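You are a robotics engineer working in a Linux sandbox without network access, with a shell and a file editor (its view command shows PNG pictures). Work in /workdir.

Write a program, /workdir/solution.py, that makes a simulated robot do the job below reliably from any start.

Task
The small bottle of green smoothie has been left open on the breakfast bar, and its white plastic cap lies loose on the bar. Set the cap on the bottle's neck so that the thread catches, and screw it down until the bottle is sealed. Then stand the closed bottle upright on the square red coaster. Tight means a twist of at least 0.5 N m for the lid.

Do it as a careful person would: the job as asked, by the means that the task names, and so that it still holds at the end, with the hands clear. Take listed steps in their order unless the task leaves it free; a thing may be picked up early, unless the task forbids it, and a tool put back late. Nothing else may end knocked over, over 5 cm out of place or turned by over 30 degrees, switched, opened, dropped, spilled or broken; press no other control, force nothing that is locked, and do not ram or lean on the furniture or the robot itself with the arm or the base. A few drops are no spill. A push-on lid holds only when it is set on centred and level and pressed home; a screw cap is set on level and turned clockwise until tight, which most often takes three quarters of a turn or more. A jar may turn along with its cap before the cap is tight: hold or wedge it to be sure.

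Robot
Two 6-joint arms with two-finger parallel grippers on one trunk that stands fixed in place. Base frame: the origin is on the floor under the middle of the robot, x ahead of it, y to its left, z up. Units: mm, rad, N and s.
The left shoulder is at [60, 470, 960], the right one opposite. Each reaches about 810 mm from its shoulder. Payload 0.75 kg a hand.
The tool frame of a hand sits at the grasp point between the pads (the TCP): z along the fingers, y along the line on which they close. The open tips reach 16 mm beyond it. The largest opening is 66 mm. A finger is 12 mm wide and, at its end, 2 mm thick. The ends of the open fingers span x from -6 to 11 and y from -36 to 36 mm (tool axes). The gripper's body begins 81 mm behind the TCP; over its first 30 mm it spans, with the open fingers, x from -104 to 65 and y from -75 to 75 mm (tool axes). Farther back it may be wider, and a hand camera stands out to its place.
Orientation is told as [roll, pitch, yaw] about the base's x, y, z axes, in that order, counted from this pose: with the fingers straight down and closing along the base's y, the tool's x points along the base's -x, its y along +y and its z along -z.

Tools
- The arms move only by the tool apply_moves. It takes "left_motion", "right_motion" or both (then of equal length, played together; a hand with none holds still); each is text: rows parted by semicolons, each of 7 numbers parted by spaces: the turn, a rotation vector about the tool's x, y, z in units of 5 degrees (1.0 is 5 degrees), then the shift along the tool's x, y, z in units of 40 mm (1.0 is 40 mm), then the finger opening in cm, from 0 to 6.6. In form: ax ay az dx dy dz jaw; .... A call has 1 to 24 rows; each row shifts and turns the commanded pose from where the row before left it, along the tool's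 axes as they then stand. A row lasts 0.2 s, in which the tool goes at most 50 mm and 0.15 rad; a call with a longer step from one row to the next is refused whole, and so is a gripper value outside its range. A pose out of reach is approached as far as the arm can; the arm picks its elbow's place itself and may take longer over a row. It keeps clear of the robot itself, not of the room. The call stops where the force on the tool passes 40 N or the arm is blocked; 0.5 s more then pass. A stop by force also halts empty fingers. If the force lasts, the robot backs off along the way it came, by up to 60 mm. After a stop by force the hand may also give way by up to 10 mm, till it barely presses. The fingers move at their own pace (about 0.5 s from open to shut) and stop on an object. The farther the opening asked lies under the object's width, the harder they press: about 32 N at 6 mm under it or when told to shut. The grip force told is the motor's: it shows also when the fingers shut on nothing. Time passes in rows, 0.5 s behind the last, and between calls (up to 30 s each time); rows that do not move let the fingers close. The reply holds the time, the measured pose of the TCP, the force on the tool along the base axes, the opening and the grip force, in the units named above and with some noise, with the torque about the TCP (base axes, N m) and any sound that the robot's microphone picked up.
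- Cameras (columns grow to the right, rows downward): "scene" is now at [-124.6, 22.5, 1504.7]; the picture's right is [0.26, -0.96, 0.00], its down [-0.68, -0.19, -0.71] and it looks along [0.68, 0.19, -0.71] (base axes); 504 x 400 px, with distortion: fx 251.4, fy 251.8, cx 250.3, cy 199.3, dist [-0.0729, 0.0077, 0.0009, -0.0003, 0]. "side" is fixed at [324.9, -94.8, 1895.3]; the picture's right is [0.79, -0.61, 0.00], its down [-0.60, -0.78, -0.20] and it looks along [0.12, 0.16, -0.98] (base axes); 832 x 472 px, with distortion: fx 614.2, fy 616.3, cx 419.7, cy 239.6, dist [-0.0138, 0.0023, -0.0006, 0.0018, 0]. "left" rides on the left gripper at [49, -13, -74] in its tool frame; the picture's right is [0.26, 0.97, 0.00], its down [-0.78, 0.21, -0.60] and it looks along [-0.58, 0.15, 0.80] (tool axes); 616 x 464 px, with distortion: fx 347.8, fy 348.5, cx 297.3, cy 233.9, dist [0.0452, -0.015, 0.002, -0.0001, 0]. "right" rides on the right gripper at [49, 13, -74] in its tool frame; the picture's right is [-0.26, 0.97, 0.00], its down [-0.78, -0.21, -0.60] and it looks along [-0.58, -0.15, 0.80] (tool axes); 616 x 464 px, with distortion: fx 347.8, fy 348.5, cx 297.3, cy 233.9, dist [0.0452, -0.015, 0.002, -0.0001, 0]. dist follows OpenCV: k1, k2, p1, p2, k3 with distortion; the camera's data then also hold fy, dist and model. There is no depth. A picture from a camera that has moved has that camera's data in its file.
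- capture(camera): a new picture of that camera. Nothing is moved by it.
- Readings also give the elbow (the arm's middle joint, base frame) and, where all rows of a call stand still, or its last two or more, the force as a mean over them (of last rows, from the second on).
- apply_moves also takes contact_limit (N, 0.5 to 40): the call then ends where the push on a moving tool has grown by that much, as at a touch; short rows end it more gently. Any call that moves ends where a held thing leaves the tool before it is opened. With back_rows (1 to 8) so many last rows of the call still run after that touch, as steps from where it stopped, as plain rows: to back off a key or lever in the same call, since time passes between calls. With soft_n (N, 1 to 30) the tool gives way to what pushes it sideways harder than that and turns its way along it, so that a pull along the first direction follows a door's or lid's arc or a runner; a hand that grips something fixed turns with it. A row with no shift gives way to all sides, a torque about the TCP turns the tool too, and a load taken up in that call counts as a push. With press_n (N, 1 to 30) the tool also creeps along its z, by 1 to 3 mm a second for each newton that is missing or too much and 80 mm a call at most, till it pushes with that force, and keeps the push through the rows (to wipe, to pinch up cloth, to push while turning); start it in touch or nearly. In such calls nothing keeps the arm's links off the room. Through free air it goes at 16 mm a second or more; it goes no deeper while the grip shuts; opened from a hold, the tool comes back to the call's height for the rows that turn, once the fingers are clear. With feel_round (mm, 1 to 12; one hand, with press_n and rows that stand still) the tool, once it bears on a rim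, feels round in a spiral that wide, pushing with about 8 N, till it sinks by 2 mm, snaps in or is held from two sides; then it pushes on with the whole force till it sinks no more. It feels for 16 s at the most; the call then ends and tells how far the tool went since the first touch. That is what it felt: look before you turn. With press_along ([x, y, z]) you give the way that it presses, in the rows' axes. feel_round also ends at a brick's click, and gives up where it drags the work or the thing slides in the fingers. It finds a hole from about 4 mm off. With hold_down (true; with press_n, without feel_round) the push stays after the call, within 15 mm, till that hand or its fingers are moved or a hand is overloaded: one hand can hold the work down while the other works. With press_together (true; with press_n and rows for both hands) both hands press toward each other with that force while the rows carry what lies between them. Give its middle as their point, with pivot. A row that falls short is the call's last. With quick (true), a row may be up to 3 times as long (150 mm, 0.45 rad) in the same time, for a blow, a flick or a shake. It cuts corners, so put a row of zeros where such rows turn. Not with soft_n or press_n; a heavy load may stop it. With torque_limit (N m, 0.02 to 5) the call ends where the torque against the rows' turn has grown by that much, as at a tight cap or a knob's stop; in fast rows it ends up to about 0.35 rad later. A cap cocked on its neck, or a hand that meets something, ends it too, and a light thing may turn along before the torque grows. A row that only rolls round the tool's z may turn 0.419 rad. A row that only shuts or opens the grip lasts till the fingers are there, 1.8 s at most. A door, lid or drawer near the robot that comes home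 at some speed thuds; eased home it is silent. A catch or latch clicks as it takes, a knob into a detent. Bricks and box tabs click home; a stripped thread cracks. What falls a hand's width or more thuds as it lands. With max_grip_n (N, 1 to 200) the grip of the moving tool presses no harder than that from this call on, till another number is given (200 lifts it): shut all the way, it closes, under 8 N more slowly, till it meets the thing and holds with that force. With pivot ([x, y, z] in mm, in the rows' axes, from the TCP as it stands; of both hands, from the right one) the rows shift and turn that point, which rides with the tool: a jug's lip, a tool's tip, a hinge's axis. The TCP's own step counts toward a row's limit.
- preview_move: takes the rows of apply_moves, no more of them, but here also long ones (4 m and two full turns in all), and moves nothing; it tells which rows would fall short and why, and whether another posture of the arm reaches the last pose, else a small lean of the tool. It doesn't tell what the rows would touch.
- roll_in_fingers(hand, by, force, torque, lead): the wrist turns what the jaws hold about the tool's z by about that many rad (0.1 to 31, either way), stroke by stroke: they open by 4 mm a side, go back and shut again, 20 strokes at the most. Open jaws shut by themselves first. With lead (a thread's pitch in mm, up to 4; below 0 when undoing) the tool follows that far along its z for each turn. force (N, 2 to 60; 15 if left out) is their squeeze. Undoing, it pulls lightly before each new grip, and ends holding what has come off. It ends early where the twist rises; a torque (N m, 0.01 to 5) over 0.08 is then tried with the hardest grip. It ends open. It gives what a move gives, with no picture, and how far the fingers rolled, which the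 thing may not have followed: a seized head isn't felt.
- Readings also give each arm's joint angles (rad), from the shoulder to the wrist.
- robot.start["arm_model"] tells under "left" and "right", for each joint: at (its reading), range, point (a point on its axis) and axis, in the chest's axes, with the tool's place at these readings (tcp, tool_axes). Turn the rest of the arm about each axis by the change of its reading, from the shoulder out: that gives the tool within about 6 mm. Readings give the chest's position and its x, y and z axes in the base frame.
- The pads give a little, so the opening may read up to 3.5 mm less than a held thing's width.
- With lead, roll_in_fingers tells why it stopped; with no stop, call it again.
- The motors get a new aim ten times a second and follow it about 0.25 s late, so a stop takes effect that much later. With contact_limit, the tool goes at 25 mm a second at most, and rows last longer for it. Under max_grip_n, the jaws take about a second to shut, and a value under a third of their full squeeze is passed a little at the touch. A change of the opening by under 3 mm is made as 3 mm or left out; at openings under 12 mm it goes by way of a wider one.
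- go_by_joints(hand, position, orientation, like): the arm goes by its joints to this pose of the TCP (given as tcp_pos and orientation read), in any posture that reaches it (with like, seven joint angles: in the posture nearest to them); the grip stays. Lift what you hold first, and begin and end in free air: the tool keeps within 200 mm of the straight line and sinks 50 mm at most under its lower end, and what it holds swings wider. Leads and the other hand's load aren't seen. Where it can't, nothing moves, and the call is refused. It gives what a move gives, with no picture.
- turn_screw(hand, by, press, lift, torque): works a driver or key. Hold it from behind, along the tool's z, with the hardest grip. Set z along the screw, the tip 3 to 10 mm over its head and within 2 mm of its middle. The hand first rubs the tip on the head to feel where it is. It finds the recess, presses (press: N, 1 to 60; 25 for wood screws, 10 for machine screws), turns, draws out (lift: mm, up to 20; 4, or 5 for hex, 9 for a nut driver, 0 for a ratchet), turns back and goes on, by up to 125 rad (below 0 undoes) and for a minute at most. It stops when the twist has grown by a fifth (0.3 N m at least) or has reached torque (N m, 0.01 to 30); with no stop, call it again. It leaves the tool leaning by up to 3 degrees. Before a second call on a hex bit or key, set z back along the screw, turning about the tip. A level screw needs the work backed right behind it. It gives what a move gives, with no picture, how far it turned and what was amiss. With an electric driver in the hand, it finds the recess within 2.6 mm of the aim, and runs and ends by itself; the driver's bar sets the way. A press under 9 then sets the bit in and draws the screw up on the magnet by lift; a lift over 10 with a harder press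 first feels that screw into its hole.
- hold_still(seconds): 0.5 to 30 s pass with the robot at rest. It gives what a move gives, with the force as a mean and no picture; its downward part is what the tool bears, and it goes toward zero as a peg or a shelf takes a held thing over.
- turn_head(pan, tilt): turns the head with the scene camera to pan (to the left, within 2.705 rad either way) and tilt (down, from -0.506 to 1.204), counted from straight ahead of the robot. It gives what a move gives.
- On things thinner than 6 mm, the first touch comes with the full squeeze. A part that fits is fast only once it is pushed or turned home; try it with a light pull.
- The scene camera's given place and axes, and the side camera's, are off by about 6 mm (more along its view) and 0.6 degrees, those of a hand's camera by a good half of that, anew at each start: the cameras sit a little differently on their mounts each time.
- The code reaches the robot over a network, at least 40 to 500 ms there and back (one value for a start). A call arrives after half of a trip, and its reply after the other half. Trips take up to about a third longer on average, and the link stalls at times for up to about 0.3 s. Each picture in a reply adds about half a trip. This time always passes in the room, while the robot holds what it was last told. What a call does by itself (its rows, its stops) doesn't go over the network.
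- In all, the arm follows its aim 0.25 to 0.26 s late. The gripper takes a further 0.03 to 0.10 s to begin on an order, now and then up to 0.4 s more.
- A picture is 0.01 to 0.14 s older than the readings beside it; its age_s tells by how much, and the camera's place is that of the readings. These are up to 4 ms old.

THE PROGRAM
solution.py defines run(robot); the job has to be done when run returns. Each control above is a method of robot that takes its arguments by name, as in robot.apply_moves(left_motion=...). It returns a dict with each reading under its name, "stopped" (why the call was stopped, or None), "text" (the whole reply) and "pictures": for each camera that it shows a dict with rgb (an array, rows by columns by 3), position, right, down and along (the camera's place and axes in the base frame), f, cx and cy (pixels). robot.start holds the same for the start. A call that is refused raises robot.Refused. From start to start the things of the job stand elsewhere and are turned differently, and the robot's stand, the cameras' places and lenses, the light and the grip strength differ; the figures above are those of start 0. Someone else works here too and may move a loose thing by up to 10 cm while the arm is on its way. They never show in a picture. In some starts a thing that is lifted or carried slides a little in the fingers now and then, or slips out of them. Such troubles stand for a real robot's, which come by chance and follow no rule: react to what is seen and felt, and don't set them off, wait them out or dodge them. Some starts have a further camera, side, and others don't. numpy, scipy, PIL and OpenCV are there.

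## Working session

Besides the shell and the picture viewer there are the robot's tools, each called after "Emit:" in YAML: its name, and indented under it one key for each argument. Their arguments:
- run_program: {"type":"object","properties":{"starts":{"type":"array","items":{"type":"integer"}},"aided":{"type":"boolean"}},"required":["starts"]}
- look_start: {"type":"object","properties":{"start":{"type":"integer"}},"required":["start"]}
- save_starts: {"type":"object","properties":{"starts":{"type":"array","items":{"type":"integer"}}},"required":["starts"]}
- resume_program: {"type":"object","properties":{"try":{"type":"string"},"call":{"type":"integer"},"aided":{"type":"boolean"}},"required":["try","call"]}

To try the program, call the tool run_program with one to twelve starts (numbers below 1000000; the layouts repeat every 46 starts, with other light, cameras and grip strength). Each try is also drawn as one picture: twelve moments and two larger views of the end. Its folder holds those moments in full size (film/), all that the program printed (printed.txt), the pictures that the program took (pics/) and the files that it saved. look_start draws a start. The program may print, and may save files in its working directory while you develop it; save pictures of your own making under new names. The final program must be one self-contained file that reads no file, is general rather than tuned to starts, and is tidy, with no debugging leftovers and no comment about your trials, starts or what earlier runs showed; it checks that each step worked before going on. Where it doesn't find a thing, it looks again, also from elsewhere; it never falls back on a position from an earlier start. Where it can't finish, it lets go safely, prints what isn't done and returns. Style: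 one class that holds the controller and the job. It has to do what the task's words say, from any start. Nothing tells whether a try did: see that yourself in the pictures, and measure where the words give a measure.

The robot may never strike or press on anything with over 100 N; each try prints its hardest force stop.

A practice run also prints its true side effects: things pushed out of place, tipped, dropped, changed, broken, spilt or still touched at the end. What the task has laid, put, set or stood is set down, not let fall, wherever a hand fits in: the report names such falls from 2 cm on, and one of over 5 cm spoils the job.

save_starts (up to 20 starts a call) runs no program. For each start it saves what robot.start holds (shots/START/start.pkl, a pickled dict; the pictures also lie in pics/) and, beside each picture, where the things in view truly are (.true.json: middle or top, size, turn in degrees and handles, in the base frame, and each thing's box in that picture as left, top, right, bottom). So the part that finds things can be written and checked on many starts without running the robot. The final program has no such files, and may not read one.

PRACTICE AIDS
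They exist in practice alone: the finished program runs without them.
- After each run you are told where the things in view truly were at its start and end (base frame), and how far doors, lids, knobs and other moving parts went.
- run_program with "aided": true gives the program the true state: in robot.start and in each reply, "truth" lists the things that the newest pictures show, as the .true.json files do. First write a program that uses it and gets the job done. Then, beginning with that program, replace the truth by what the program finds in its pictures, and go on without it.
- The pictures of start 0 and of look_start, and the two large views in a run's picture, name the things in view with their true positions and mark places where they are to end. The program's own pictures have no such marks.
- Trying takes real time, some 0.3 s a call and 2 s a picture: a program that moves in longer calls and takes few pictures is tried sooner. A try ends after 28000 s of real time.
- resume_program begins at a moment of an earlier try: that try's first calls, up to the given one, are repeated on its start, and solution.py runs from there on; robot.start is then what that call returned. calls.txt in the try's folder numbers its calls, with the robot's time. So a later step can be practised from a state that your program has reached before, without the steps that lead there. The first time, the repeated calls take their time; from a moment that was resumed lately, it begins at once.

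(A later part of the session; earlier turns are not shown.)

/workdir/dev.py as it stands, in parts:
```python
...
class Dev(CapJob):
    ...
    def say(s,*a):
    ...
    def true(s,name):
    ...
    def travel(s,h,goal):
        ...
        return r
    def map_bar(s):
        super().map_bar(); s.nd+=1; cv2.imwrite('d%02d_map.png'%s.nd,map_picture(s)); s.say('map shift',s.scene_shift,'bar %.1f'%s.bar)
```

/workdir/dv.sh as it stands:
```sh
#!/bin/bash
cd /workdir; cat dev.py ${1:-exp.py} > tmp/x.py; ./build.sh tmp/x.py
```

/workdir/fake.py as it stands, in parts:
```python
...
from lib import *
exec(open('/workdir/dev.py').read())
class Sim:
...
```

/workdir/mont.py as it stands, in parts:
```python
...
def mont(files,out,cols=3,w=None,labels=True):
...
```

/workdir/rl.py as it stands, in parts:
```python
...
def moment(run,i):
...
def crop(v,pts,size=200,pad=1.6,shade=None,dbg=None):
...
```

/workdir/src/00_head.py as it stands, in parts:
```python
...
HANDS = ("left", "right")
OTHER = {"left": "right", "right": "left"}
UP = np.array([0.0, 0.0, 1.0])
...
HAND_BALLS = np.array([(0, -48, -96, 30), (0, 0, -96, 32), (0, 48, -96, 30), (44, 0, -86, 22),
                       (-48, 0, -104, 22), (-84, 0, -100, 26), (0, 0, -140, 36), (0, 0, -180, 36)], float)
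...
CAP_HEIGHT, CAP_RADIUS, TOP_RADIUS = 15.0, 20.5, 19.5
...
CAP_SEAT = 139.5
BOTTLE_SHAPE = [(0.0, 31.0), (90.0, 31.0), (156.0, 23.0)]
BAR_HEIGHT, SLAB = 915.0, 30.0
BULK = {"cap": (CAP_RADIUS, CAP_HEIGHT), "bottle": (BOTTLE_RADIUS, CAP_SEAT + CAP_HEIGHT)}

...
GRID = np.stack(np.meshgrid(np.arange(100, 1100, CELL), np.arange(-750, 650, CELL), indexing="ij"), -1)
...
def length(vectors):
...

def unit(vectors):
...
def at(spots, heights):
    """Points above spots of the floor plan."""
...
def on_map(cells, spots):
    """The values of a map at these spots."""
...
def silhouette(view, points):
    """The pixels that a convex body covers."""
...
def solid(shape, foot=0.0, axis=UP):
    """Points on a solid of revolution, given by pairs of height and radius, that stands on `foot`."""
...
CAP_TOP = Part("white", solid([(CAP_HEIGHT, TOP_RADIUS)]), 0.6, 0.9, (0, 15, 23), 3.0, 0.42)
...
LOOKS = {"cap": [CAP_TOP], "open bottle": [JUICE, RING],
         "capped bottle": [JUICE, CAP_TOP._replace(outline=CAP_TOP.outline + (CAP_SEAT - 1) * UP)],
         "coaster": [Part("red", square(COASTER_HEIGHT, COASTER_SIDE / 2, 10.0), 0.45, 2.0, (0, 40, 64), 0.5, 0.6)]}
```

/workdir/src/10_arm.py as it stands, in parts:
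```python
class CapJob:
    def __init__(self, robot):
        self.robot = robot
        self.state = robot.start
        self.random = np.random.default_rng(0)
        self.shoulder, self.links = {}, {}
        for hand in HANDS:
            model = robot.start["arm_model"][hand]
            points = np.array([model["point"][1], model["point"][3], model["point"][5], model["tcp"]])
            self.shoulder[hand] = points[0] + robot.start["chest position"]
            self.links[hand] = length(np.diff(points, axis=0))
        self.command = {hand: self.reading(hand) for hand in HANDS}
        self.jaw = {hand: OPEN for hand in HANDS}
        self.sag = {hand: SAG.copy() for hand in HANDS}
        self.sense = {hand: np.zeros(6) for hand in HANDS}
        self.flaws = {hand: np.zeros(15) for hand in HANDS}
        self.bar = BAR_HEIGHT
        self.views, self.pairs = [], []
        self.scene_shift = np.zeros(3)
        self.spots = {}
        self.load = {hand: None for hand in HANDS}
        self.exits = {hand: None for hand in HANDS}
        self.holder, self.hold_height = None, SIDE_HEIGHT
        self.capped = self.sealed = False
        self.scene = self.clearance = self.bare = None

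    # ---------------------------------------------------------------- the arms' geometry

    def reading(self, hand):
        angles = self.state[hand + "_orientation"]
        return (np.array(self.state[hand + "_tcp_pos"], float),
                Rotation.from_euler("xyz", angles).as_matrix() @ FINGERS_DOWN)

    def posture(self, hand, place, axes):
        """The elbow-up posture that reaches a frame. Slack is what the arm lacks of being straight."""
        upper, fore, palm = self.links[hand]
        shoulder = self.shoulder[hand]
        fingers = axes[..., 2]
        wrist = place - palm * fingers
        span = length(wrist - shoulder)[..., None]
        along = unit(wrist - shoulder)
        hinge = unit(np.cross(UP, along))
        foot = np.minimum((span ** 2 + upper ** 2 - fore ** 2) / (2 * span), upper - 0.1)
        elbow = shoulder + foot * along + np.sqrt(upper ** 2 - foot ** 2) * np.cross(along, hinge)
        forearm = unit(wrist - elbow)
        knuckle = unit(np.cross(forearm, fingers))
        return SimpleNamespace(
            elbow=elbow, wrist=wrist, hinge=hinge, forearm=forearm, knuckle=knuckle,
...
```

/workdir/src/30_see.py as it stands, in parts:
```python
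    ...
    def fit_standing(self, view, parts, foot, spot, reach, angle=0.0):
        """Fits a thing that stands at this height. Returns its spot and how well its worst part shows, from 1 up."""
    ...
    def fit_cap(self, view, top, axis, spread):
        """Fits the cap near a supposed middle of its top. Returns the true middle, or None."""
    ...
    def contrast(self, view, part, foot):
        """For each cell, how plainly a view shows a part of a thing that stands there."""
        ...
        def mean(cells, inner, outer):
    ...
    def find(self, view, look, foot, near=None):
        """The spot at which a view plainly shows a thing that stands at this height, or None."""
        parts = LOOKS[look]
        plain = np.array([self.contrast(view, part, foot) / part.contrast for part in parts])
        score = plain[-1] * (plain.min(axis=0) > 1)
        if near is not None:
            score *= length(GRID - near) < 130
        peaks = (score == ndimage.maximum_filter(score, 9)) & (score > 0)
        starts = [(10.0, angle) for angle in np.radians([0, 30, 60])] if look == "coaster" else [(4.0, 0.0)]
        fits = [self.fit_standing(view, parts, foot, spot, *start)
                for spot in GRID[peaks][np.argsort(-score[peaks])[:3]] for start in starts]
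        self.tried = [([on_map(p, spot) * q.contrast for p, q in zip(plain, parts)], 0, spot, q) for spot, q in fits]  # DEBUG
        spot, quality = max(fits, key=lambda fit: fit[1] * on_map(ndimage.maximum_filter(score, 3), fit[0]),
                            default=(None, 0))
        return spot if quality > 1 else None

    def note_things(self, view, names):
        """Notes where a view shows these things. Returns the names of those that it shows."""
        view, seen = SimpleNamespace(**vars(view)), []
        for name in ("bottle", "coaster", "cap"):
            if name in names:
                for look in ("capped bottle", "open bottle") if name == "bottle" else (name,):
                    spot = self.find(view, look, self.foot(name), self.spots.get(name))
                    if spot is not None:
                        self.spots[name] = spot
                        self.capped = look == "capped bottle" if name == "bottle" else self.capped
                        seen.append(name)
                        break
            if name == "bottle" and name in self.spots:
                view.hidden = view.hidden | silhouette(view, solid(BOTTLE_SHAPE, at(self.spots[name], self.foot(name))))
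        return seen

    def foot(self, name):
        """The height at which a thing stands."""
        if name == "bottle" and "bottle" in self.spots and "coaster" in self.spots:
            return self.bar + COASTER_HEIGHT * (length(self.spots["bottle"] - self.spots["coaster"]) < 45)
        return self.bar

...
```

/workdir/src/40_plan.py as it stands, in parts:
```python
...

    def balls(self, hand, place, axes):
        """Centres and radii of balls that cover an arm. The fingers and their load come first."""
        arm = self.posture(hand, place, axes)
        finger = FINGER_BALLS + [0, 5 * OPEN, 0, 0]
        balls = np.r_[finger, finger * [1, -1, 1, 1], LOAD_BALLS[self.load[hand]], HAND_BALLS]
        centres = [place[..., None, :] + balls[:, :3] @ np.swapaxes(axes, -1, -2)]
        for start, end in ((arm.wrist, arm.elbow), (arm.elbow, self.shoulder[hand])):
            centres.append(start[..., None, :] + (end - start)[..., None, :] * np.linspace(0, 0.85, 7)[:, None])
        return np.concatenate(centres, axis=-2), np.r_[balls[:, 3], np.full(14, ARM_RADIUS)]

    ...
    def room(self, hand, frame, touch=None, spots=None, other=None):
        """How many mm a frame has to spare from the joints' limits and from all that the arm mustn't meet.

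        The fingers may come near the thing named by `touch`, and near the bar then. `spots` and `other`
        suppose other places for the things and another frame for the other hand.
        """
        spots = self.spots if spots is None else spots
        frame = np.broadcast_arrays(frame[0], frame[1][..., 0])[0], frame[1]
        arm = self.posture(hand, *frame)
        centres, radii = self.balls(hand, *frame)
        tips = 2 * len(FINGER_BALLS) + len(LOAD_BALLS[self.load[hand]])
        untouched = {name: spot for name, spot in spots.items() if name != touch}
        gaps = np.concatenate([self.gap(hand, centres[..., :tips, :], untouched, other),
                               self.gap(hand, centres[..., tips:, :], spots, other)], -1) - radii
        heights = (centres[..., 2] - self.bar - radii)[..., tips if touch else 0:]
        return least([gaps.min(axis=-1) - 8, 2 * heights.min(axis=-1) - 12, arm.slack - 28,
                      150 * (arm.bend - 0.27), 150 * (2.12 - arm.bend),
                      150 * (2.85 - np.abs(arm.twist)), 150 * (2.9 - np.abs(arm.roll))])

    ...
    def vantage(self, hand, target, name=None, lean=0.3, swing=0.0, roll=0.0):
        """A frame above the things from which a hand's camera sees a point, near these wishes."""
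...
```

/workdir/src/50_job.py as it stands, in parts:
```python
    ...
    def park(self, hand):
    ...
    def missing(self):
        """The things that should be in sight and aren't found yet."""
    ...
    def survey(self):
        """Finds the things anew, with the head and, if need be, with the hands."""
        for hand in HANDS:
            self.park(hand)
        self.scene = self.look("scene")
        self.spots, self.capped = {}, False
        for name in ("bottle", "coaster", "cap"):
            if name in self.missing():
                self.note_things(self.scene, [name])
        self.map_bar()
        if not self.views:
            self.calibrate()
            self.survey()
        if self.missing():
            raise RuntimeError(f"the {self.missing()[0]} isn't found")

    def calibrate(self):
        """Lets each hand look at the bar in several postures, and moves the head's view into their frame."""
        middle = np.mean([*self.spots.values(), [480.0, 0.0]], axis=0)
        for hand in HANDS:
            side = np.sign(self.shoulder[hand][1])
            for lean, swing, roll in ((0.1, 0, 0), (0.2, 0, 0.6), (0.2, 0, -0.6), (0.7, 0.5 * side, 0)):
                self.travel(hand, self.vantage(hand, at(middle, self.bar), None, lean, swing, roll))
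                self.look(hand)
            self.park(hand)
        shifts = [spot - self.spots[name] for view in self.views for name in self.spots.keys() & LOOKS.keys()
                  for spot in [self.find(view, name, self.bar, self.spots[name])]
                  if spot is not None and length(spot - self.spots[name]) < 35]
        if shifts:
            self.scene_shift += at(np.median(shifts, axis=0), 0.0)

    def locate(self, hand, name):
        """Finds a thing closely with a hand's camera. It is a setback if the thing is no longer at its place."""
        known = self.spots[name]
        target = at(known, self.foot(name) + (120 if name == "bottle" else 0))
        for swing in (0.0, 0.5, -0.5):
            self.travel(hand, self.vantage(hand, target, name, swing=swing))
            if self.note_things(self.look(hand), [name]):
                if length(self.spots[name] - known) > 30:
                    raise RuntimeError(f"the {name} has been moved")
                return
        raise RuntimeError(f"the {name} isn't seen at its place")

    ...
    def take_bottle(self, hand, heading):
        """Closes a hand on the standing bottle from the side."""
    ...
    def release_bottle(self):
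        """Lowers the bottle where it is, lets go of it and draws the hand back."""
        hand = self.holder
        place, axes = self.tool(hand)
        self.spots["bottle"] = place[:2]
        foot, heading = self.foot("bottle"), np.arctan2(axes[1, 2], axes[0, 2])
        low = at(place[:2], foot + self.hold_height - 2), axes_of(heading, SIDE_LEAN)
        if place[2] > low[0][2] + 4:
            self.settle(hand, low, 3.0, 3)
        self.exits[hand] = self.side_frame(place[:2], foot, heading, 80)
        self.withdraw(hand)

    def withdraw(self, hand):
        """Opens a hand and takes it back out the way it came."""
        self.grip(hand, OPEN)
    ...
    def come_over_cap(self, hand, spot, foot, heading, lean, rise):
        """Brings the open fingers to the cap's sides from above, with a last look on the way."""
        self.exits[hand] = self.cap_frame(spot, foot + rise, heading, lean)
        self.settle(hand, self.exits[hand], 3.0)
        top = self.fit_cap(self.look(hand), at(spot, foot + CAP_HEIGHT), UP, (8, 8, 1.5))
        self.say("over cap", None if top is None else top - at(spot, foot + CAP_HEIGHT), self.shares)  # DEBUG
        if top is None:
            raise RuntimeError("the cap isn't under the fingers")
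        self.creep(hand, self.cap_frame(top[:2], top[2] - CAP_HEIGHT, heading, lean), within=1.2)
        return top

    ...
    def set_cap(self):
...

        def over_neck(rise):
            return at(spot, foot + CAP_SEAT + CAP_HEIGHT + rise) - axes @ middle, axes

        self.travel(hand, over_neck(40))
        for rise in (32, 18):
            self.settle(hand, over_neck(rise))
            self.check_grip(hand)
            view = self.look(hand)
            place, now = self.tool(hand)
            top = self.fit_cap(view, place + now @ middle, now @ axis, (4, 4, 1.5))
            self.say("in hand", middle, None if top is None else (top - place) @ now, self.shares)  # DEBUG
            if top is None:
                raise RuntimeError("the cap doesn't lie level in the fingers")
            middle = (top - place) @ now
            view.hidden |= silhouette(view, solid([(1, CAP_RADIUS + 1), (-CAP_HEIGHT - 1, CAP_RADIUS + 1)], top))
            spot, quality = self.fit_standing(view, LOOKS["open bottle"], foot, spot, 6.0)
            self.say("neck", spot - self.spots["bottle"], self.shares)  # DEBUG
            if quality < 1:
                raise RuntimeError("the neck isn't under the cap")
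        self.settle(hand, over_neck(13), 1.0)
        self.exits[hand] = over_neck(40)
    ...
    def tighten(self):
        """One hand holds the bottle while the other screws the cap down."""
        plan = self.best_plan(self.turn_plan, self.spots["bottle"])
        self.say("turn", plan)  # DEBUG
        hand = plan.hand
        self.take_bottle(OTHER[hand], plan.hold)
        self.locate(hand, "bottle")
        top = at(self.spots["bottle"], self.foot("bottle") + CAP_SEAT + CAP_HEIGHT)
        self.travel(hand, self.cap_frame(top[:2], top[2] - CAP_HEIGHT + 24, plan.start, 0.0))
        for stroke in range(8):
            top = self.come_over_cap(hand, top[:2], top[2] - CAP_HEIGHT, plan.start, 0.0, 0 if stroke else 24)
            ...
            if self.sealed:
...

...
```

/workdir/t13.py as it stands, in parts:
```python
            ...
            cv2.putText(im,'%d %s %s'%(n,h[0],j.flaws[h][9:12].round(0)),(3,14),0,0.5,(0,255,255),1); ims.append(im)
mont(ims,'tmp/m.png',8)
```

```bash
cd /workdir; cat > t12.py <<'EOF'
from rl import *
ims=[]
for i in (19,20,21,22,24,29,30,31):
    j,v=moment('016_start0',i); r=j.find(v,'capped bottle',j.bar,j.spots['bottle']); sp=j.spots['bottle']
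    print(i,r,[on_map(ndimage.maximum_filter(j.contrast(v,p,j.bar),5),sp) for p in LOOKS['capped bottle']],j.fit_standing(v,LOOKS['capped bottle'],j.bar,sp,6.),j.shares,np.degrees(np.arcsin(unit(v.place-at(sp,j.bar+150))[2])))
    ims.append(crop(v,solid([(60,28),(154,21)],at(sp,j.bar)),440,1.5,dbg=v.dbg))
mont(ims,'tmp/m.png',4)
EOF
python3 t12.py
```

```text
19 [353.73 162.03] [np.float32(0.667028), np.float32(0.48252726)] (array([353.73, 162.05]), np.float64(1.0701754385964912)) [0.64 0.94] 46.08236673617725
20 None [np.float32(0.651047), np.float32(0.41645783)] (array([353.72, 161.81]), np.float64(1.4583333333333335)) [0.99 0.88] 26.955836420216652
21 None [np.float32(0.6169631), np.float32(0.3954091)] (array([353.26, 162.19]), np.float64(1.388888888888889)) [1.   0.83] 27.537326521751712
22 None [np.float32(0.6445246), np.float32(0.35914528)] (array([352.4 , 161.41]), np.float64(1.5)) [0.98 0.9 ] 29.063337913070026
24 None [np.float32(0.71828306), np.float32(0.3743729)] (array([353.12, 161.25]), np.float64(1.5555555555555556)) [0.98 0.93] 30.923633500413892
29 None [np.float32(-0.0), np.float32(-0.0)] (array([352.45, 160.37]), np.float64(0.0)) [0. 0.] 48.8674883050824
30 None [np.float32(0.0), np.float32(-0.0)] (array([352.45, 160.37]), np.float64(0.0)) [0. 0.] 30.861984982943323
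31 None [np.float32(0.0), np.float32(-0.0)] (array([352.45, 160.37]), np.float64(0.0)) [0. 0.] 45.48413275048328
```

View /workdir/tmp/m.png

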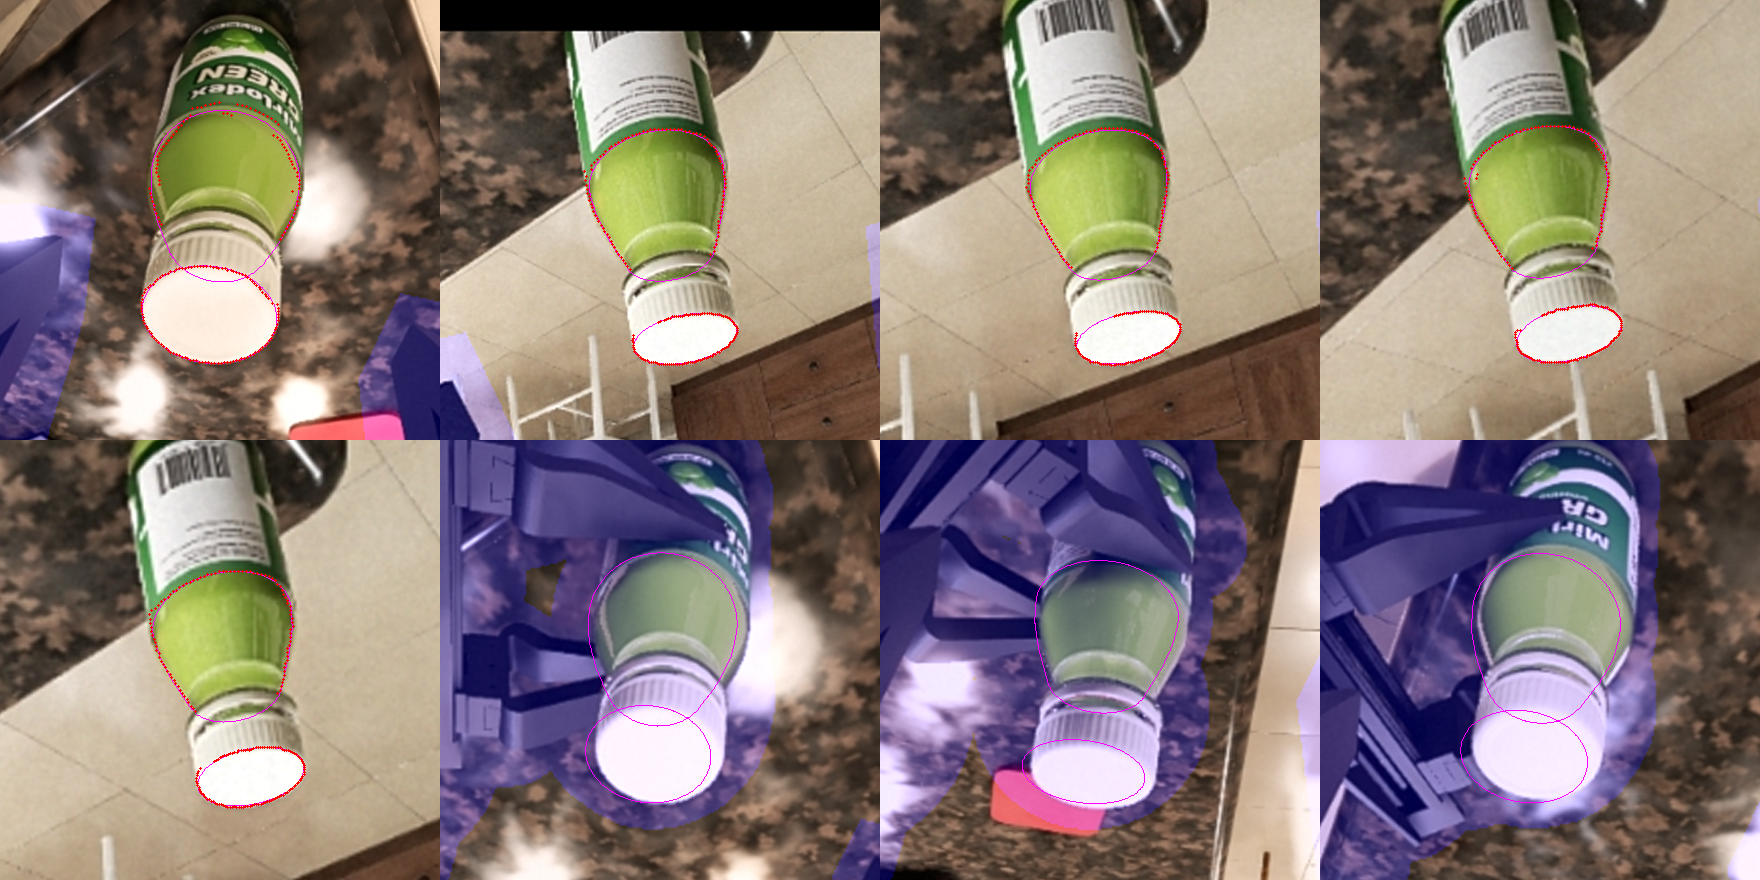

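```bash
cd /workdir; python3 - <<'EOF'
p='/workdir/src/00_head.py'; s=open(p).read()
s=s.replace('CAP_TOP._replace(outline=CAP_TOP.outline + (CAP_SEAT - 1) * UP)]','CAP_TOP._replace(outline=CAP_TOP.outline + (CAP_SEAT - 1) * UP, contrast=0.15)]')
open(p,'w').write(s)
p='/workdir/src/40_plan.py'; s=open(p).read()
s=s.replace('''    def balls(self, hand, place, axes):
        """Centres and radii of balls that cover an arm. The fingers and their load come first."""''','''    def balls(self, hand, place, axes, load=None):
        """Centres and radii of balls that cover an arm. The fingers and their load come first."""''')
s=s.replace('LOAD_BALLS[self.load[hand]], HAND_BALLS]','LOAD_BALLS[load], HAND_BALLS]')
s=s.replace('centres, radii = self.balls(hand, *frame)','centres, radii = self.balls(hand, *frame, self.load[hand])')
open(p,'w').write(s)
p='/workdir/src/30_see.py'; s=open(p).read()
s=s.replace('''        score = plain[-1] * (plain.min(axis=0) > 1)
        if near is not None:
            score *= length(GRID - near) < 130
''','''        needed = 1.0 if near is None else np.interp(length(GRID - near), [15, 30, 130, 131], [0.4, 1, 1, 99])
        score = plain[-1] * (plain.min(axis=0) > needed)
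''')
a=s.index('    def note_things'); b=s.index('    def foot')
s=s[:a]+'''    def note(self, view, name):
        """Notes where a view shows a thing, and for the bottle whether it is capped. Tells if it is shown."""
        looks = [name]
        if name == "bottle":
            # From afar, a loose cap behind the neck looks much like one on it.
            looks = ["capped bottle", "open bottle"][::1 if self.capped or view.camera in HANDS else -1]
        elif "bottle" in self.spots:
            bottle = solid(BOTTLE_SHAPE, at(self.spots["bottle"], self.foot("bottle")))
            view = SimpleNamespace(**{**vars(view), "hidden": view.hidden | silhouette(view, bottle)})
        for look in looks:
            spot = self.find(view, look, self.foot(name), self.spots.get(name))
            if spot is not None:
                self.spots[name] = spot
                if name == "bottle":
                    self.capped = look == "capped bottle"
                return True
        return False

'''+s[b:]
open(p,'w').write(s)
p='/workdir/src/50_job.py'; s=open(p).read()
a=s.index('        self.spots, self.capped = {}, False'); b=s.index('    def calibrate')
s=s[:a]+'''        self.spots = {}
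        self.note_missing(self.scene)
        self.map_bar()
        if not self.views:
            self.calibrate()
            self.survey()
        elif self.missing():
            self.search()

    def note_missing(self, view):
        for name in ("bottle", "coaster", "cap"):
            if name in self.missing():
                self.note(view, name)

    def search(self):
        """Looks over the bar with one hand after the other until all things are found."""
        middle = np.mean([*self.spots.values(), BAR_MIDDLE], axis=0)
        for offset in ((0, 0), (100, 0), (0, 120), (0, -120), (-80, 0)):
            for hand in HANDS:
                self.travel(hand, self.vantage(hand, at(middle + offset, self.bar + 40)))
                self.note_missing(self.look(hand))
                self.park(hand)
                if not self.missing():
                    self.map_bar()
                    return
        raise RuntimeError(f"the {self.missing()[0]} isn't found")

'''+s[b:]
s=s.replace('[480.0, 0.0]], axis=0)','BAR_MIDDLE], axis=0)')
s=s.replace('if self.note_things(self.look(hand), [name]):','if self.note(self.look(hand), name):')
s=s.replace('''        top = self.fit_cap(self.look(hand), at(spot, foot + CAP_HEIGHT), UP, (8, 8, 1.5))
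''','''        view = self.look(hand)
        seen = self.find(view, "cap", foot, spot)
        if seen is not None and length(seen - spot) > 15:
            raise RuntimeError("the cap has been moved")
        top = self.fit_cap(view, at(spot if seen is None else seen, foot + CAP_HEIGHT), UP, (8, 8, 1.5))
''')
s=s.replace('''        self.take_bottle(OTHER[hand], plan.hold)
        self.locate(hand, "bottle")
''','''        self.take_bottle(OTHER[hand], plan.hold)
''')
s=s.replace('''        self.withdraw(hand)
        self.locate(hand, "bottle")
        if not self.capped:''','''        self.withdraw(hand)
        self.capped = True
        self.locate(hand, "bottle")
        if not self.capped:''')
open(p,'w').write(s)
p='/workdir/src/00_head.py'; s=open(p).read()
s=s.replace('BAR_HEIGHT, SLAB = 915.0, 30.0','BAR_HEIGHT, SLAB = 915.0, 30.0\nBAR_MIDDLE = np.array([480.0, 0.0])')
open(p,'w').write(s)
p='/workdir/dev.py'; s=open(p).read()
a=s.index('    def note_things'); b=s.index('    def map_bar')
s=s[:a]+'''    def note(s,view,n):
        r=super().note(view,n)
        t=s.true(n); s.say('note',view.camera,n,s.spots[n] if r else 'NOT SEEN','capped' if s.capped else '','' if t is None or not r else 'err %s'%(s.spots[n]-t[:2]))
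        return r
'''+s[b:]
open(p,'w').write(s)
EOF
./dv.sh
```

```text
(no output)
```

Emit:
run_program:
  starts: [0]
  aided: true

```text
start 0: the program ran to its end; ended at 504 s after 275 calls; force stops 0; side effects: none; picture: runs/017_start0/film.png
truly, at the start (base frame, mm): smoothie bottle middle [438.0, -52.0, 989.0], turned -144.0 degrees; coaster middle [653.0, 87.0, 918.0], turned -14.0 degrees; spray bottle trigger middle [452.0, -382.0, 1140.0], turned to -0.0 degrees (shut 0.0, open 20.0); lid middle [480.0, 110.0, 922.0], turned 180.0 degrees; print button middle [505.0, -177.0, 951.0], slid to -0.0 (shut 0.0, open 2.0); spray bottle middle [420.0, -400.0, 1050.0], turned -150.0 degrees; date labeler middle [540.0, -203.0, 940.0], turned 180.0 degrees; disposer button middle [560.0, -340.0, 928.0], slid to -0.0 (shut 0.0, open 5.0)
truly, at the end (base frame, mm): smoothie bottle middle [649.0, 86.0, 995.0], turned -147.0 degrees; coaster middle [653.0, 87.0, 918.0], turned -14.0 degrees; spray bottle trigger middle [452.0, -382.0, 1140.0], turned to -0.0 degrees (shut 0.0, open 20.0); spray bottle middle [420.0, -400.0, 1050.0], turned -150.0 degrees; dish brush middle [480.0, -650.0, 935.0], turned -100.0 degrees
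truly, parts that move: spray bottle trigger turns from 0 (shut) to 20 (open) degrees: -0 at the start, -0 to -0 on the way, -0 at the end; print button slides from 0 (shut) to 2 (open) mm: -0 at the start, -0 to -0 on the way, -0 at the end; disposer button slides from 0 (shut) to 5 (open) mm: -0 at the start, -0 to -0 on the way, -0 at the end; filter faucet lever turns from 0 (shut) to 50 (open) degrees: -0 at the start, -0 to -0 on the way, -0 at the end; kitchen scale tare button slides from 0 (shut) to 2 (open) mm: -0 at the start, -0 to -0 on the way, -0 at the end
```

```bash
cd /workdir; sed -n '/turn room/,$p' runs/017_start0/say.txt | cut -c1-130
```

```text
c103 p19 196s turn room=11 hand=left hold=45 start=90
c104 p19 201s travel left lack 0 [ 220.  540. 1160.] err [-1.  3. -3.]
c105 p19 206s travel right lack 0 [ 289.  -12. 1184.] err [-8.  3.  3.]
c106 p20 206s note right bottle [358.55 178.19] capped err [ 2.55 -0.81]
c107 p20 211s travel right lack 0 [302. 122. 983.] err [-5.  1. -1.]
c111 p20 216s settle right True 4 [ 0.71 -0.5  -0.52] [-0.3 -0.  -0.1] [0.2, -1.1, -8.5]
c112 p21 216s side [0.6  0.61] 1.57
c115 p21 221s settle right True 1 [-0.47 -0.91  0.19] [-0.3  0.1  0.4] [-5.9, -16.9, 3.3]
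c116 p22 221s side [0.13 0.43] 1.48
c121 p22 228s settle right True 1 [ 0.68  0.31 -0.81] [0.1 0.  0.2] [-7.5, -18.0, 2.0]
c122 p22 230s grip right 0.00 52.40 31.50 [359.38 178.87 982.49]
c123 p22 234s travel left lack 0 [ 359.  179. 1098.] err [-6. -7.  1.]
c124 p22 236s settle left True 1 [-1.13 -1.74  0.87] [ 0.  -0.4  0.2] [-14.3, 12.1, -13.1]
c125 p23 236s over cap [ 1.87 -1.95  2.04] [0.71 0.86]
c129 p23 242s settle left True 3 [ 0.27  0.5  -0.59] [-0.  -0.1 -0. ] [15.0, -15.1, 7.4]
c130 p23 244s grip left 0.00 39.20 32.30 [ 360.49  177.83 1075.75]
c131 p23 246s twist 9 0.04 39.20 [5.7, -5.9, -0.7]
c132 p23 247s twist 17 0.04 39.20 [11.5, -12.3, 5.8]
c133 p23 249s twist 26 0.03 39.20 [11.4, -11.6, 4.0]
c134 p23 250s twist 34 0.04 39.20 [3.8, -4.9, 0.3]
c135 p23 252s twist 43 0.04 39.20 [6.1, -6.9, 1.7]
c136 p23 253s twist 52 0.02 39.20 [2.4, -3.6, 0.0]
c137 p23 255s twist 60 -0.01 39.20 [8.8, -7.7, 3.6]
c138 p23 256s twist 69 0.04 39.20 [1.4, -3.1, -0.5]
c139 p23 258s twist 77 0.04 39.20 [8.8, -8.6, 4.8]
c140 p23 259s twist 86 0.04 39.20 [1.7, -2.0, 0.6]
c141 p23 261s twist 95 0.02 39.20 [5.0, -4.7, 1.6]
c142 p23 262s grip left 6.60 66.00 0.00 [ 359.81  179.46 1078.25]
c146 p23 276s settle left True 4 [ 0.33 -1.33 -2.57] [ 0.1  0.3 -0.4] [5.5, -6.8, -1.9]
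c147 p24 276s over cap [ 1.51  0.11 -0.11] [0.71 0.76]
c150 p24 281s settle left True 3 [-0.72 -0.08  0.29] [ 0.1  0.3 -0. ] [-2.5, 1.0, 1.5]
c151 p24 282s grip left 0.00 39.20 31.80 [ 361.01  177.36 1076.3 ]
c152 p24 284s twist 9 0.07 39.20 [6.0, -7.8, 14.0]
c153 p24 285s twist 17 0.08 39.20 [6.0, -7.2, 14.4]
c154 p24 287s twist 26 0.08 39.20 [6.2, -7.7, 12.9]
c155 p24 288s twist 34 0.08 39.20 [-2.1, 0.8, 3.0]
c156 p24 290s twist 43 0.07 39.20 [2.1, -2.9, 9.2]
c157 p24 291s twist 52 0.06 39.20 [0.0, -0.8, 5.2]
c158 p24 293s twist 60 0.10 39.20 [-4.1, 2.7, 1.3]
c159 p24 294s twist 69 0.11 39.20 [-2.4, 2.0, 3.7]
c160 p24 296s twist 77 0.06 39.20 [-4.5, 3.5, 1.9]
c161 p24 298s twist 86 0.09 39.20 [-5.7, 5.9, 0.3]
c162 p24 299s twist 95 0.10 39.20 [-1.2, 0.6, 5.1]
c163 p24 301s grip left 6.60 66.00 0.10 [ 360.73  178.99 1075.38]
c168 p24 315s settle left True 5 [ 0.38 -0.19  0.22] [ 0.1  0.1 -0. ] [-12.8, 13.1, -10.3]
c169 p25 315s over cap [ 0.57  0.55 -1.59] [0.75 0.85]
c170 p25 318s settle left True 1 [ 0.26  0.06 -1.07] [ 0.1  0.2 -0. ] [15.5, -14.9, 8.7]
c171 p25 319s grip left 0.00 39.50 31.60 [ 362.46  177.95 1073.98]
c172 p25 321s twist 9 0.09 39.50 [9.3, -10.4, 2.9]
c173 p25 322s twist 17 0.06 39.50 [6.2, -6.4, 0.4]
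c174 p25 324s twist 26 0.10 39.50 [6.7, -6.8, 0.0]
c175 p25 325s twist 34 0.08 39.50 [3.9, -3.6, 0.9]
c176 p25 327s twist 43 0.11 39.50 [4.7, -4.6, 0.3]
c177 p25 328s twist 52 0.12 39.50 [-3.3, 1.1, -4.6]
c178 p25 330s twist 60 0.07 39.50 [0.7, -2.5, 0.3]
c179 p25 332s twist 69 0.10 39.50 [0.9, 0.0, -1.5]
c180 p25 333s twist 77 0.09 39.50 [-3.3, 1.4, -4.3]
c181 p25 334s twist 86 0.14 39.50 [-2.7, 2.4, -4.4]
c182 p25 336s twist 95 0.12 39.50 [0.9, 0.1, -0.6]
c183 p25 338s grip left 6.60 66.00 0.00 [ 360.99  178.97 1074.21]
c186 p25 349s settle left True 3 [-1.73 -0.05 -0.07] [ 0.1  0.2 -0.2] [-13.7, 12.1, -9.8]
c187 p26 349s over cap [ 0.32  0.36 -1.97] [0.78 0.88]
c189 p26 353s settle left True 2 [0.18 0.18 0.38] [-0.  -0.   0.2] [10.1, -11.2, 3.5]
c190 p26 355s grip left 0.00 39.20 31.60 [ 362.9   178.43 1073.16]
c191 p26 357s twist 9 0.05 39.20 [7.6, -8.7, 1.3]
c192 p26 358s twist 17 0.07 39.20 [11.4, -12.2, 4.5]
c193 p26 360s twist 26 0.11 39.20 [0.4, -0.5, -1.8]
c194 p26 361s twist 34 0.06 39.20 [2.5, -1.3, -0.8]
c195 p26 363s twist 43 0.11 39.20 [7.8, -8.2, -0.5]
c196 p26 364s twist 52 0.08 39.20 [2.4, -3.8, -0.5]
c197 p26 366s twist 60 0.26 39.20 [-1.6, -0.4, -2.5]
c198 p26 367s twist 64 0.40 39.20 [-6.6, 5.7, -8.4]
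c199 p26 368s twist 67 0.53 39.20 [-0.3, -1.0, -1.8]
c200 p26 370s twist 70 0.60 39.20 [2.6, -4.1, -0.2]
c201 p26 371s twist 74 0.70 39.20 [2.2, -3.9, -0.6]
c202 p26 372s twist 77 0.78 39.20 [2.0, -3.3, -0.1]
c203 p26 374s twist 81 0.91 39.20 [0.0, -2.7, -1.0]
c204 p26 375s grip left 6.60 66.00 0.00 [ 361.71  179.35 1074.35]
c205 p26 377s grip left 6.60 66.00 0.00 [ 361.82  179.45 1074.57]
c207 p26 380s settle left True 1 [0.06 0.51 1.34] [ 0.1 -0.1  0.2] [-14.3, 13.6, -12.6]
c207 p26 380s carry [650.96  84.89] room=18 hand=left take=-7 put=-7
c208 p26 382s grip right 6.60 66.00 0.00 [362.6  178.94 981.68]
c214 p26 391s settle right True 1 [0.12 0.02 1.78] [-0.1 -0.1 -0.1] [6.7, 17.1, -5.8]
c216 p26 397s travel right lack 0 [ 220. -540. 1160.] err [-3. -2. -0.]
c217 p26 400s travel left lack 0 [ 332.  209. 1129.] err [-1.  1.  3.]
c218 p27 400s note left bottle [357.89 179.63] capped err [1.89 1.63]
c219 p27 406s travel left lack 0 [279. 190. 982.] err [-5. -3. -0.]
c221 p27 408s settle left True 2 [-0.03  0.23 -0.88] [ 0.4 -0.3 -0.2] [0.3, 1.5, 5.1]
c222 p28 408s side [ 5.22 -2.33] 1.42
c226 p28 414s settle left True 2 [ 0.16 -0.51 -0.37] [ 0.5 -0.2 -0.1] [-1.3, 11.7, 3.3]
c227 p29 414s side [ 5.41 -2.07] 1.57
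c232 p29 422s settle left True 1 [ 0.38  0.2  -0.74] [-0.   0.1  0.5] [-6.5, 11.4, 2.4]
c233 p29 423s grip left 0.00 53.70 31.50 [358.8  176.97 981.93]
c235 p29 426s settle left True 2 [-0.23  0.31 -0.61] [ 0.1  0.1 -0.2] [-0.3, -1.5, -12.1]
c256 p29 459s settle left True 2 [-0.86 -0.53  0.82] [ 0.6 -0.  -0.2] [-15.5, 12.8, -2.6]
c258 p29 462s settle left True 2 [-0.01  0.55  2.21] [-0.2 -0.4  0.3] [-16.8, 15.1, 0.9]
c259 p29 463s grip left 6.60 65.60 0.10 [650.47  84.4  989.85]
c265 p29 472s settle left True 1 [0.79 0.59 0.55] [-0.1 -0.2 -0.2] [15.0, -14.7, -4.9]
c266 p29 476s travel left lack 0 [ 481.  206. 1187.] err [-1.  2.  5.]
c267 p30 476s note left bottle [647.72  87.48] capped err [-1.28  1.48]
c268 p30 481s travel left lack 0 [ 220.  540. 1160.] err [-4.  7.  4.]
c269 p31 481s note scene bottle [657.71  86.28] capped err [8.71 0.28]
c269 p31 481s note scene coaster NOT SEEN capped 
c269 p31 481s map shift [13.11 -9.49  0.  ] bar 914.1
c270 p31 488s travel left lack 0 [ 418.  161. 1107.] err [-10. -12.  -1.]
c271 p32 488s note left coaster NOT SEEN capped 
c272 p32 494s travel left lack 0 [ 220.  540. 1160.] err [-5.  6.  1.]
c273 p32 498s travel right lack 0 [ 407. -100. 1139.] err [-7.  5.  4.]
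c274 p33 498s note right coaster [654.47  79.26] capped err [ 1.47 -7.74]
c275 p33 504s travel right lack 0 [ 220. -540. 1160.] err [-0. -0. -3.]
c275 p33 504s map shift [13.11 -9.49  0.  ] bar 914.2
```

View /workdir/runs/017_start0/film.png

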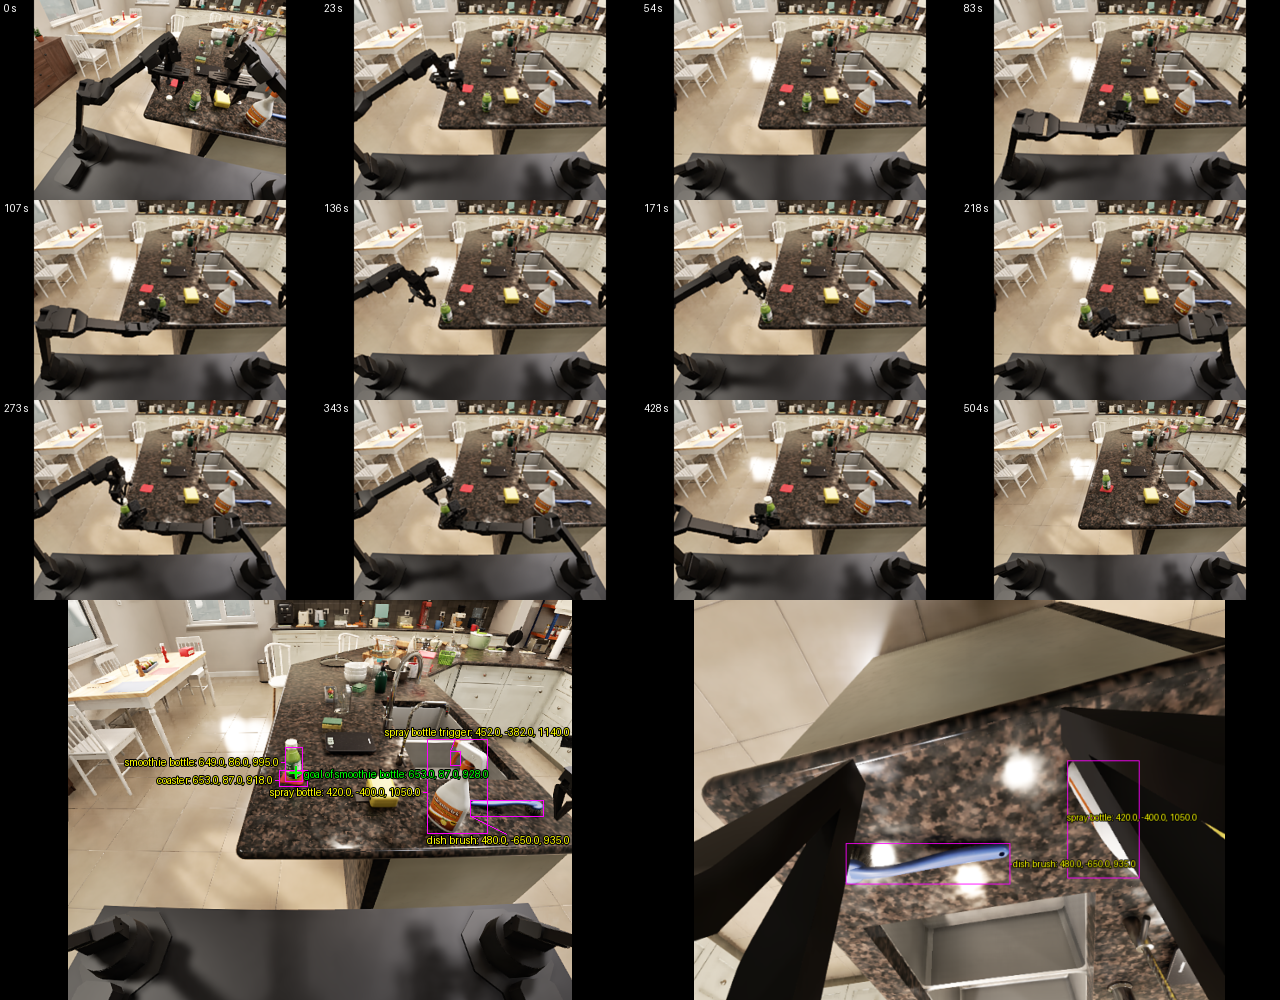

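```bash
cd /workdir; python3 - <<'EOF'
import pickle
C=pickle.load(open('runs/017_start0/calls.pkl','rb'))
for n,k,a,o in C:
    t=o.get('truth')
    if t and n>90:
        t=t if isinstance(t,list) else t.get('things')
        print(n,k,[(x['name'],x['centre'],x.get('yaw'),x.get('tilt'),x.get('foot_top_z')) for x in t if x['name'] in('lid','smoothie bottle')]) if k=='capture' else None
print(C[202][3]['text'][:1500]); print([k for k in C[202][3]])
EOF
```

```text
103 capture [('smoothie bottle', [356.0, 179.0, 989.0], -145.0, 0, [915.0, 1063.0]), ('lid', [356.0, 179.0, 1062.0], -166.0, 0, [1054.0, 1069.0])]
106 capture [('smoothie bottle', [356.0, 179.0, 989.0], -145.0, 0, [915.0, 1063.0]), ('lid', [356.0, 179.0, 1062.0], -166.0, 0, [1054.0, 1069.0])]
112 capture [('smoothie bottle', [356.0, 179.0, 989.0], -145.0, 0, [915.0, 1063.0]), ('lid', [356.0, 179.0, 1062.0], -166.0, 0, [1054.0, 1069.0])]
116 capture [('smoothie bottle', [356.0, 179.0, 989.0], -145.0, 0, [915.0, 1063.0]), ('lid', [356.0, 179.0, 1062.0], -166.0, 0, [1054.0, 1069.0])]
125 capture [('smoothie bottle', [356.0, 179.0, 989.0], -143.0, 0, [915.0, 1063.0]), ('lid', [356.0, 179.0, 1062.0], -165.0, 0, [1054.0, 1070.0])]
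147 capture [('smoothie bottle', [357.0, 180.0, 989.0], -143.0, 0, [915.0, 1063.0]), ('lid', [357.0, 180.0, 1062.0], 96.0, 0, [1054.0, 1070.0])]
169 capture [('smoothie bottle', [358.0, 179.0, 989.0], -143.0, 0, [915.0, 1063.0]), ('lid', [358.0, 180.0, 1061.0], 2.0, 0, [1053.0, 1069.0])]
187 capture [('smoothie bottle', [358.0, 179.0, 989.0], -143.0, 0, [915.0, 1063.0]), ('lid', [358.0, 179.0, 1060.0], -92.0, 0, [1052.0, 1067.0])]
218 capture [('smoothie bottle', [356.0, 178.0, 989.0], -147.0, 0, [915.0, 1063.0]), ('lid', [356.0, 178.0, 1059.0], -168.0, 0, [1052.0, 1067.0])]
222 capture [('smoothie bottle', [356.0, 178.0, 989.0], -147.0, 0, [915.0, 1063.0]), ('lid', [356.0, 178.0, 1059.0], -168.0, 0, [1052.0, 1067.0])]
227 capture [('smoothie bottle', [356.0, 178.0, 989.0], -147.0, 0, [915.0, 1063.0]), ('lid', [356.0, 178.0, 1059.0], -168.0, 0, [1052.0, 1067.0])]
267 capture [('smoothie bottle', [649.0, 86.0, 995.0], -147.0, 0, [921.0, 1069.0]), ('lid', [649.0, 86.0, 1065.0], -168.0, 0, [1057.0, 1073.0])]
269 capture [('smoothie bottle', [649.0, 86.0, 995.0], -147.0, 0, [921.0, 1069.0])]
271 capture [('smoothie bottle', [649.0, 86.0, 995.0], -147.0, 0, [921.0, 1069.0]), ('lid', [649.0, 86.0, 1065.0], -168.0, 0, [1057.0, 1073.0])]
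274 capture [('smoothie bottle', [649.0, 86.0, 995.0], -147.0, 0, [921.0, 1069.0]), ('lid', [649.0, 86.0, 1065.0], -168.0, 0, [1057.0, 1073.0])]
time_s: 373.5
left_tcp_pos: [356.1, 182.9, 1076.7]
left_orientation: [-0.004, 0.059, 0.297]
left_contact_force: [0.0, -2.7, -1.0]
left_mean force: [-0.73, -2.18, -2.24]
left_moment: [-0.17, 0.09, 0.91]
left_opening: 39.2
left_gripper_force: 31.0
left_joint angles: [0.744, 0.208, 0.0, 1.248, 0.054, 1.716, 1.045]
left_elbow: [148.0, 388.9, 1240.9]
right_tcp_pos: [358.7, 180.0, 981.4]
right_orientation: [-0.145, -1.358, 0.939]
right_contact_force: [-0.1, 1.7, 3.3]
right_mean force: [0.67, 1.8, 2.81]
right_moment: [-0.12, 0.0, -0.58]
right_opening: 52.4
right_gripper_force: 32.1
right_joint angles: [1.264, 0.791, 0.0, 1.14, -1.813, 0.476, 1.916]
right_elbow: [137.1, -226.9, 1128.8]
left joints allow a turn about the tool's z of: [4.014, -1.92]
chest position: [-0.0, -0.0, 959.9]
chest axes: [[1.0, 0.0, 0.0], [0.0, 1.0, 0.0], [0.0, 0.0, 1.0]]
head pan, tilt: [0.002, 0.749]
['stopped', 'text', 'time_s', 'left_tcp_pos', 'left_orientation', 'left_contact_force', 'left_mean force', 'left_moment', 'left_opening', 'left_gripper_force', 'left_joint angles', 'left_elbow', 'right_tcp_pos', 'right_orientation', 'right_contact_force', 'right_mean force', 'right_moment', 'right_opening', 'right_gripper_force', 'right_joint angles', 'right_elbow', "left joints allow a turn about the tool's z of", 'chest position', 'chest axes', 'head pan, tilt', 'truth']
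```

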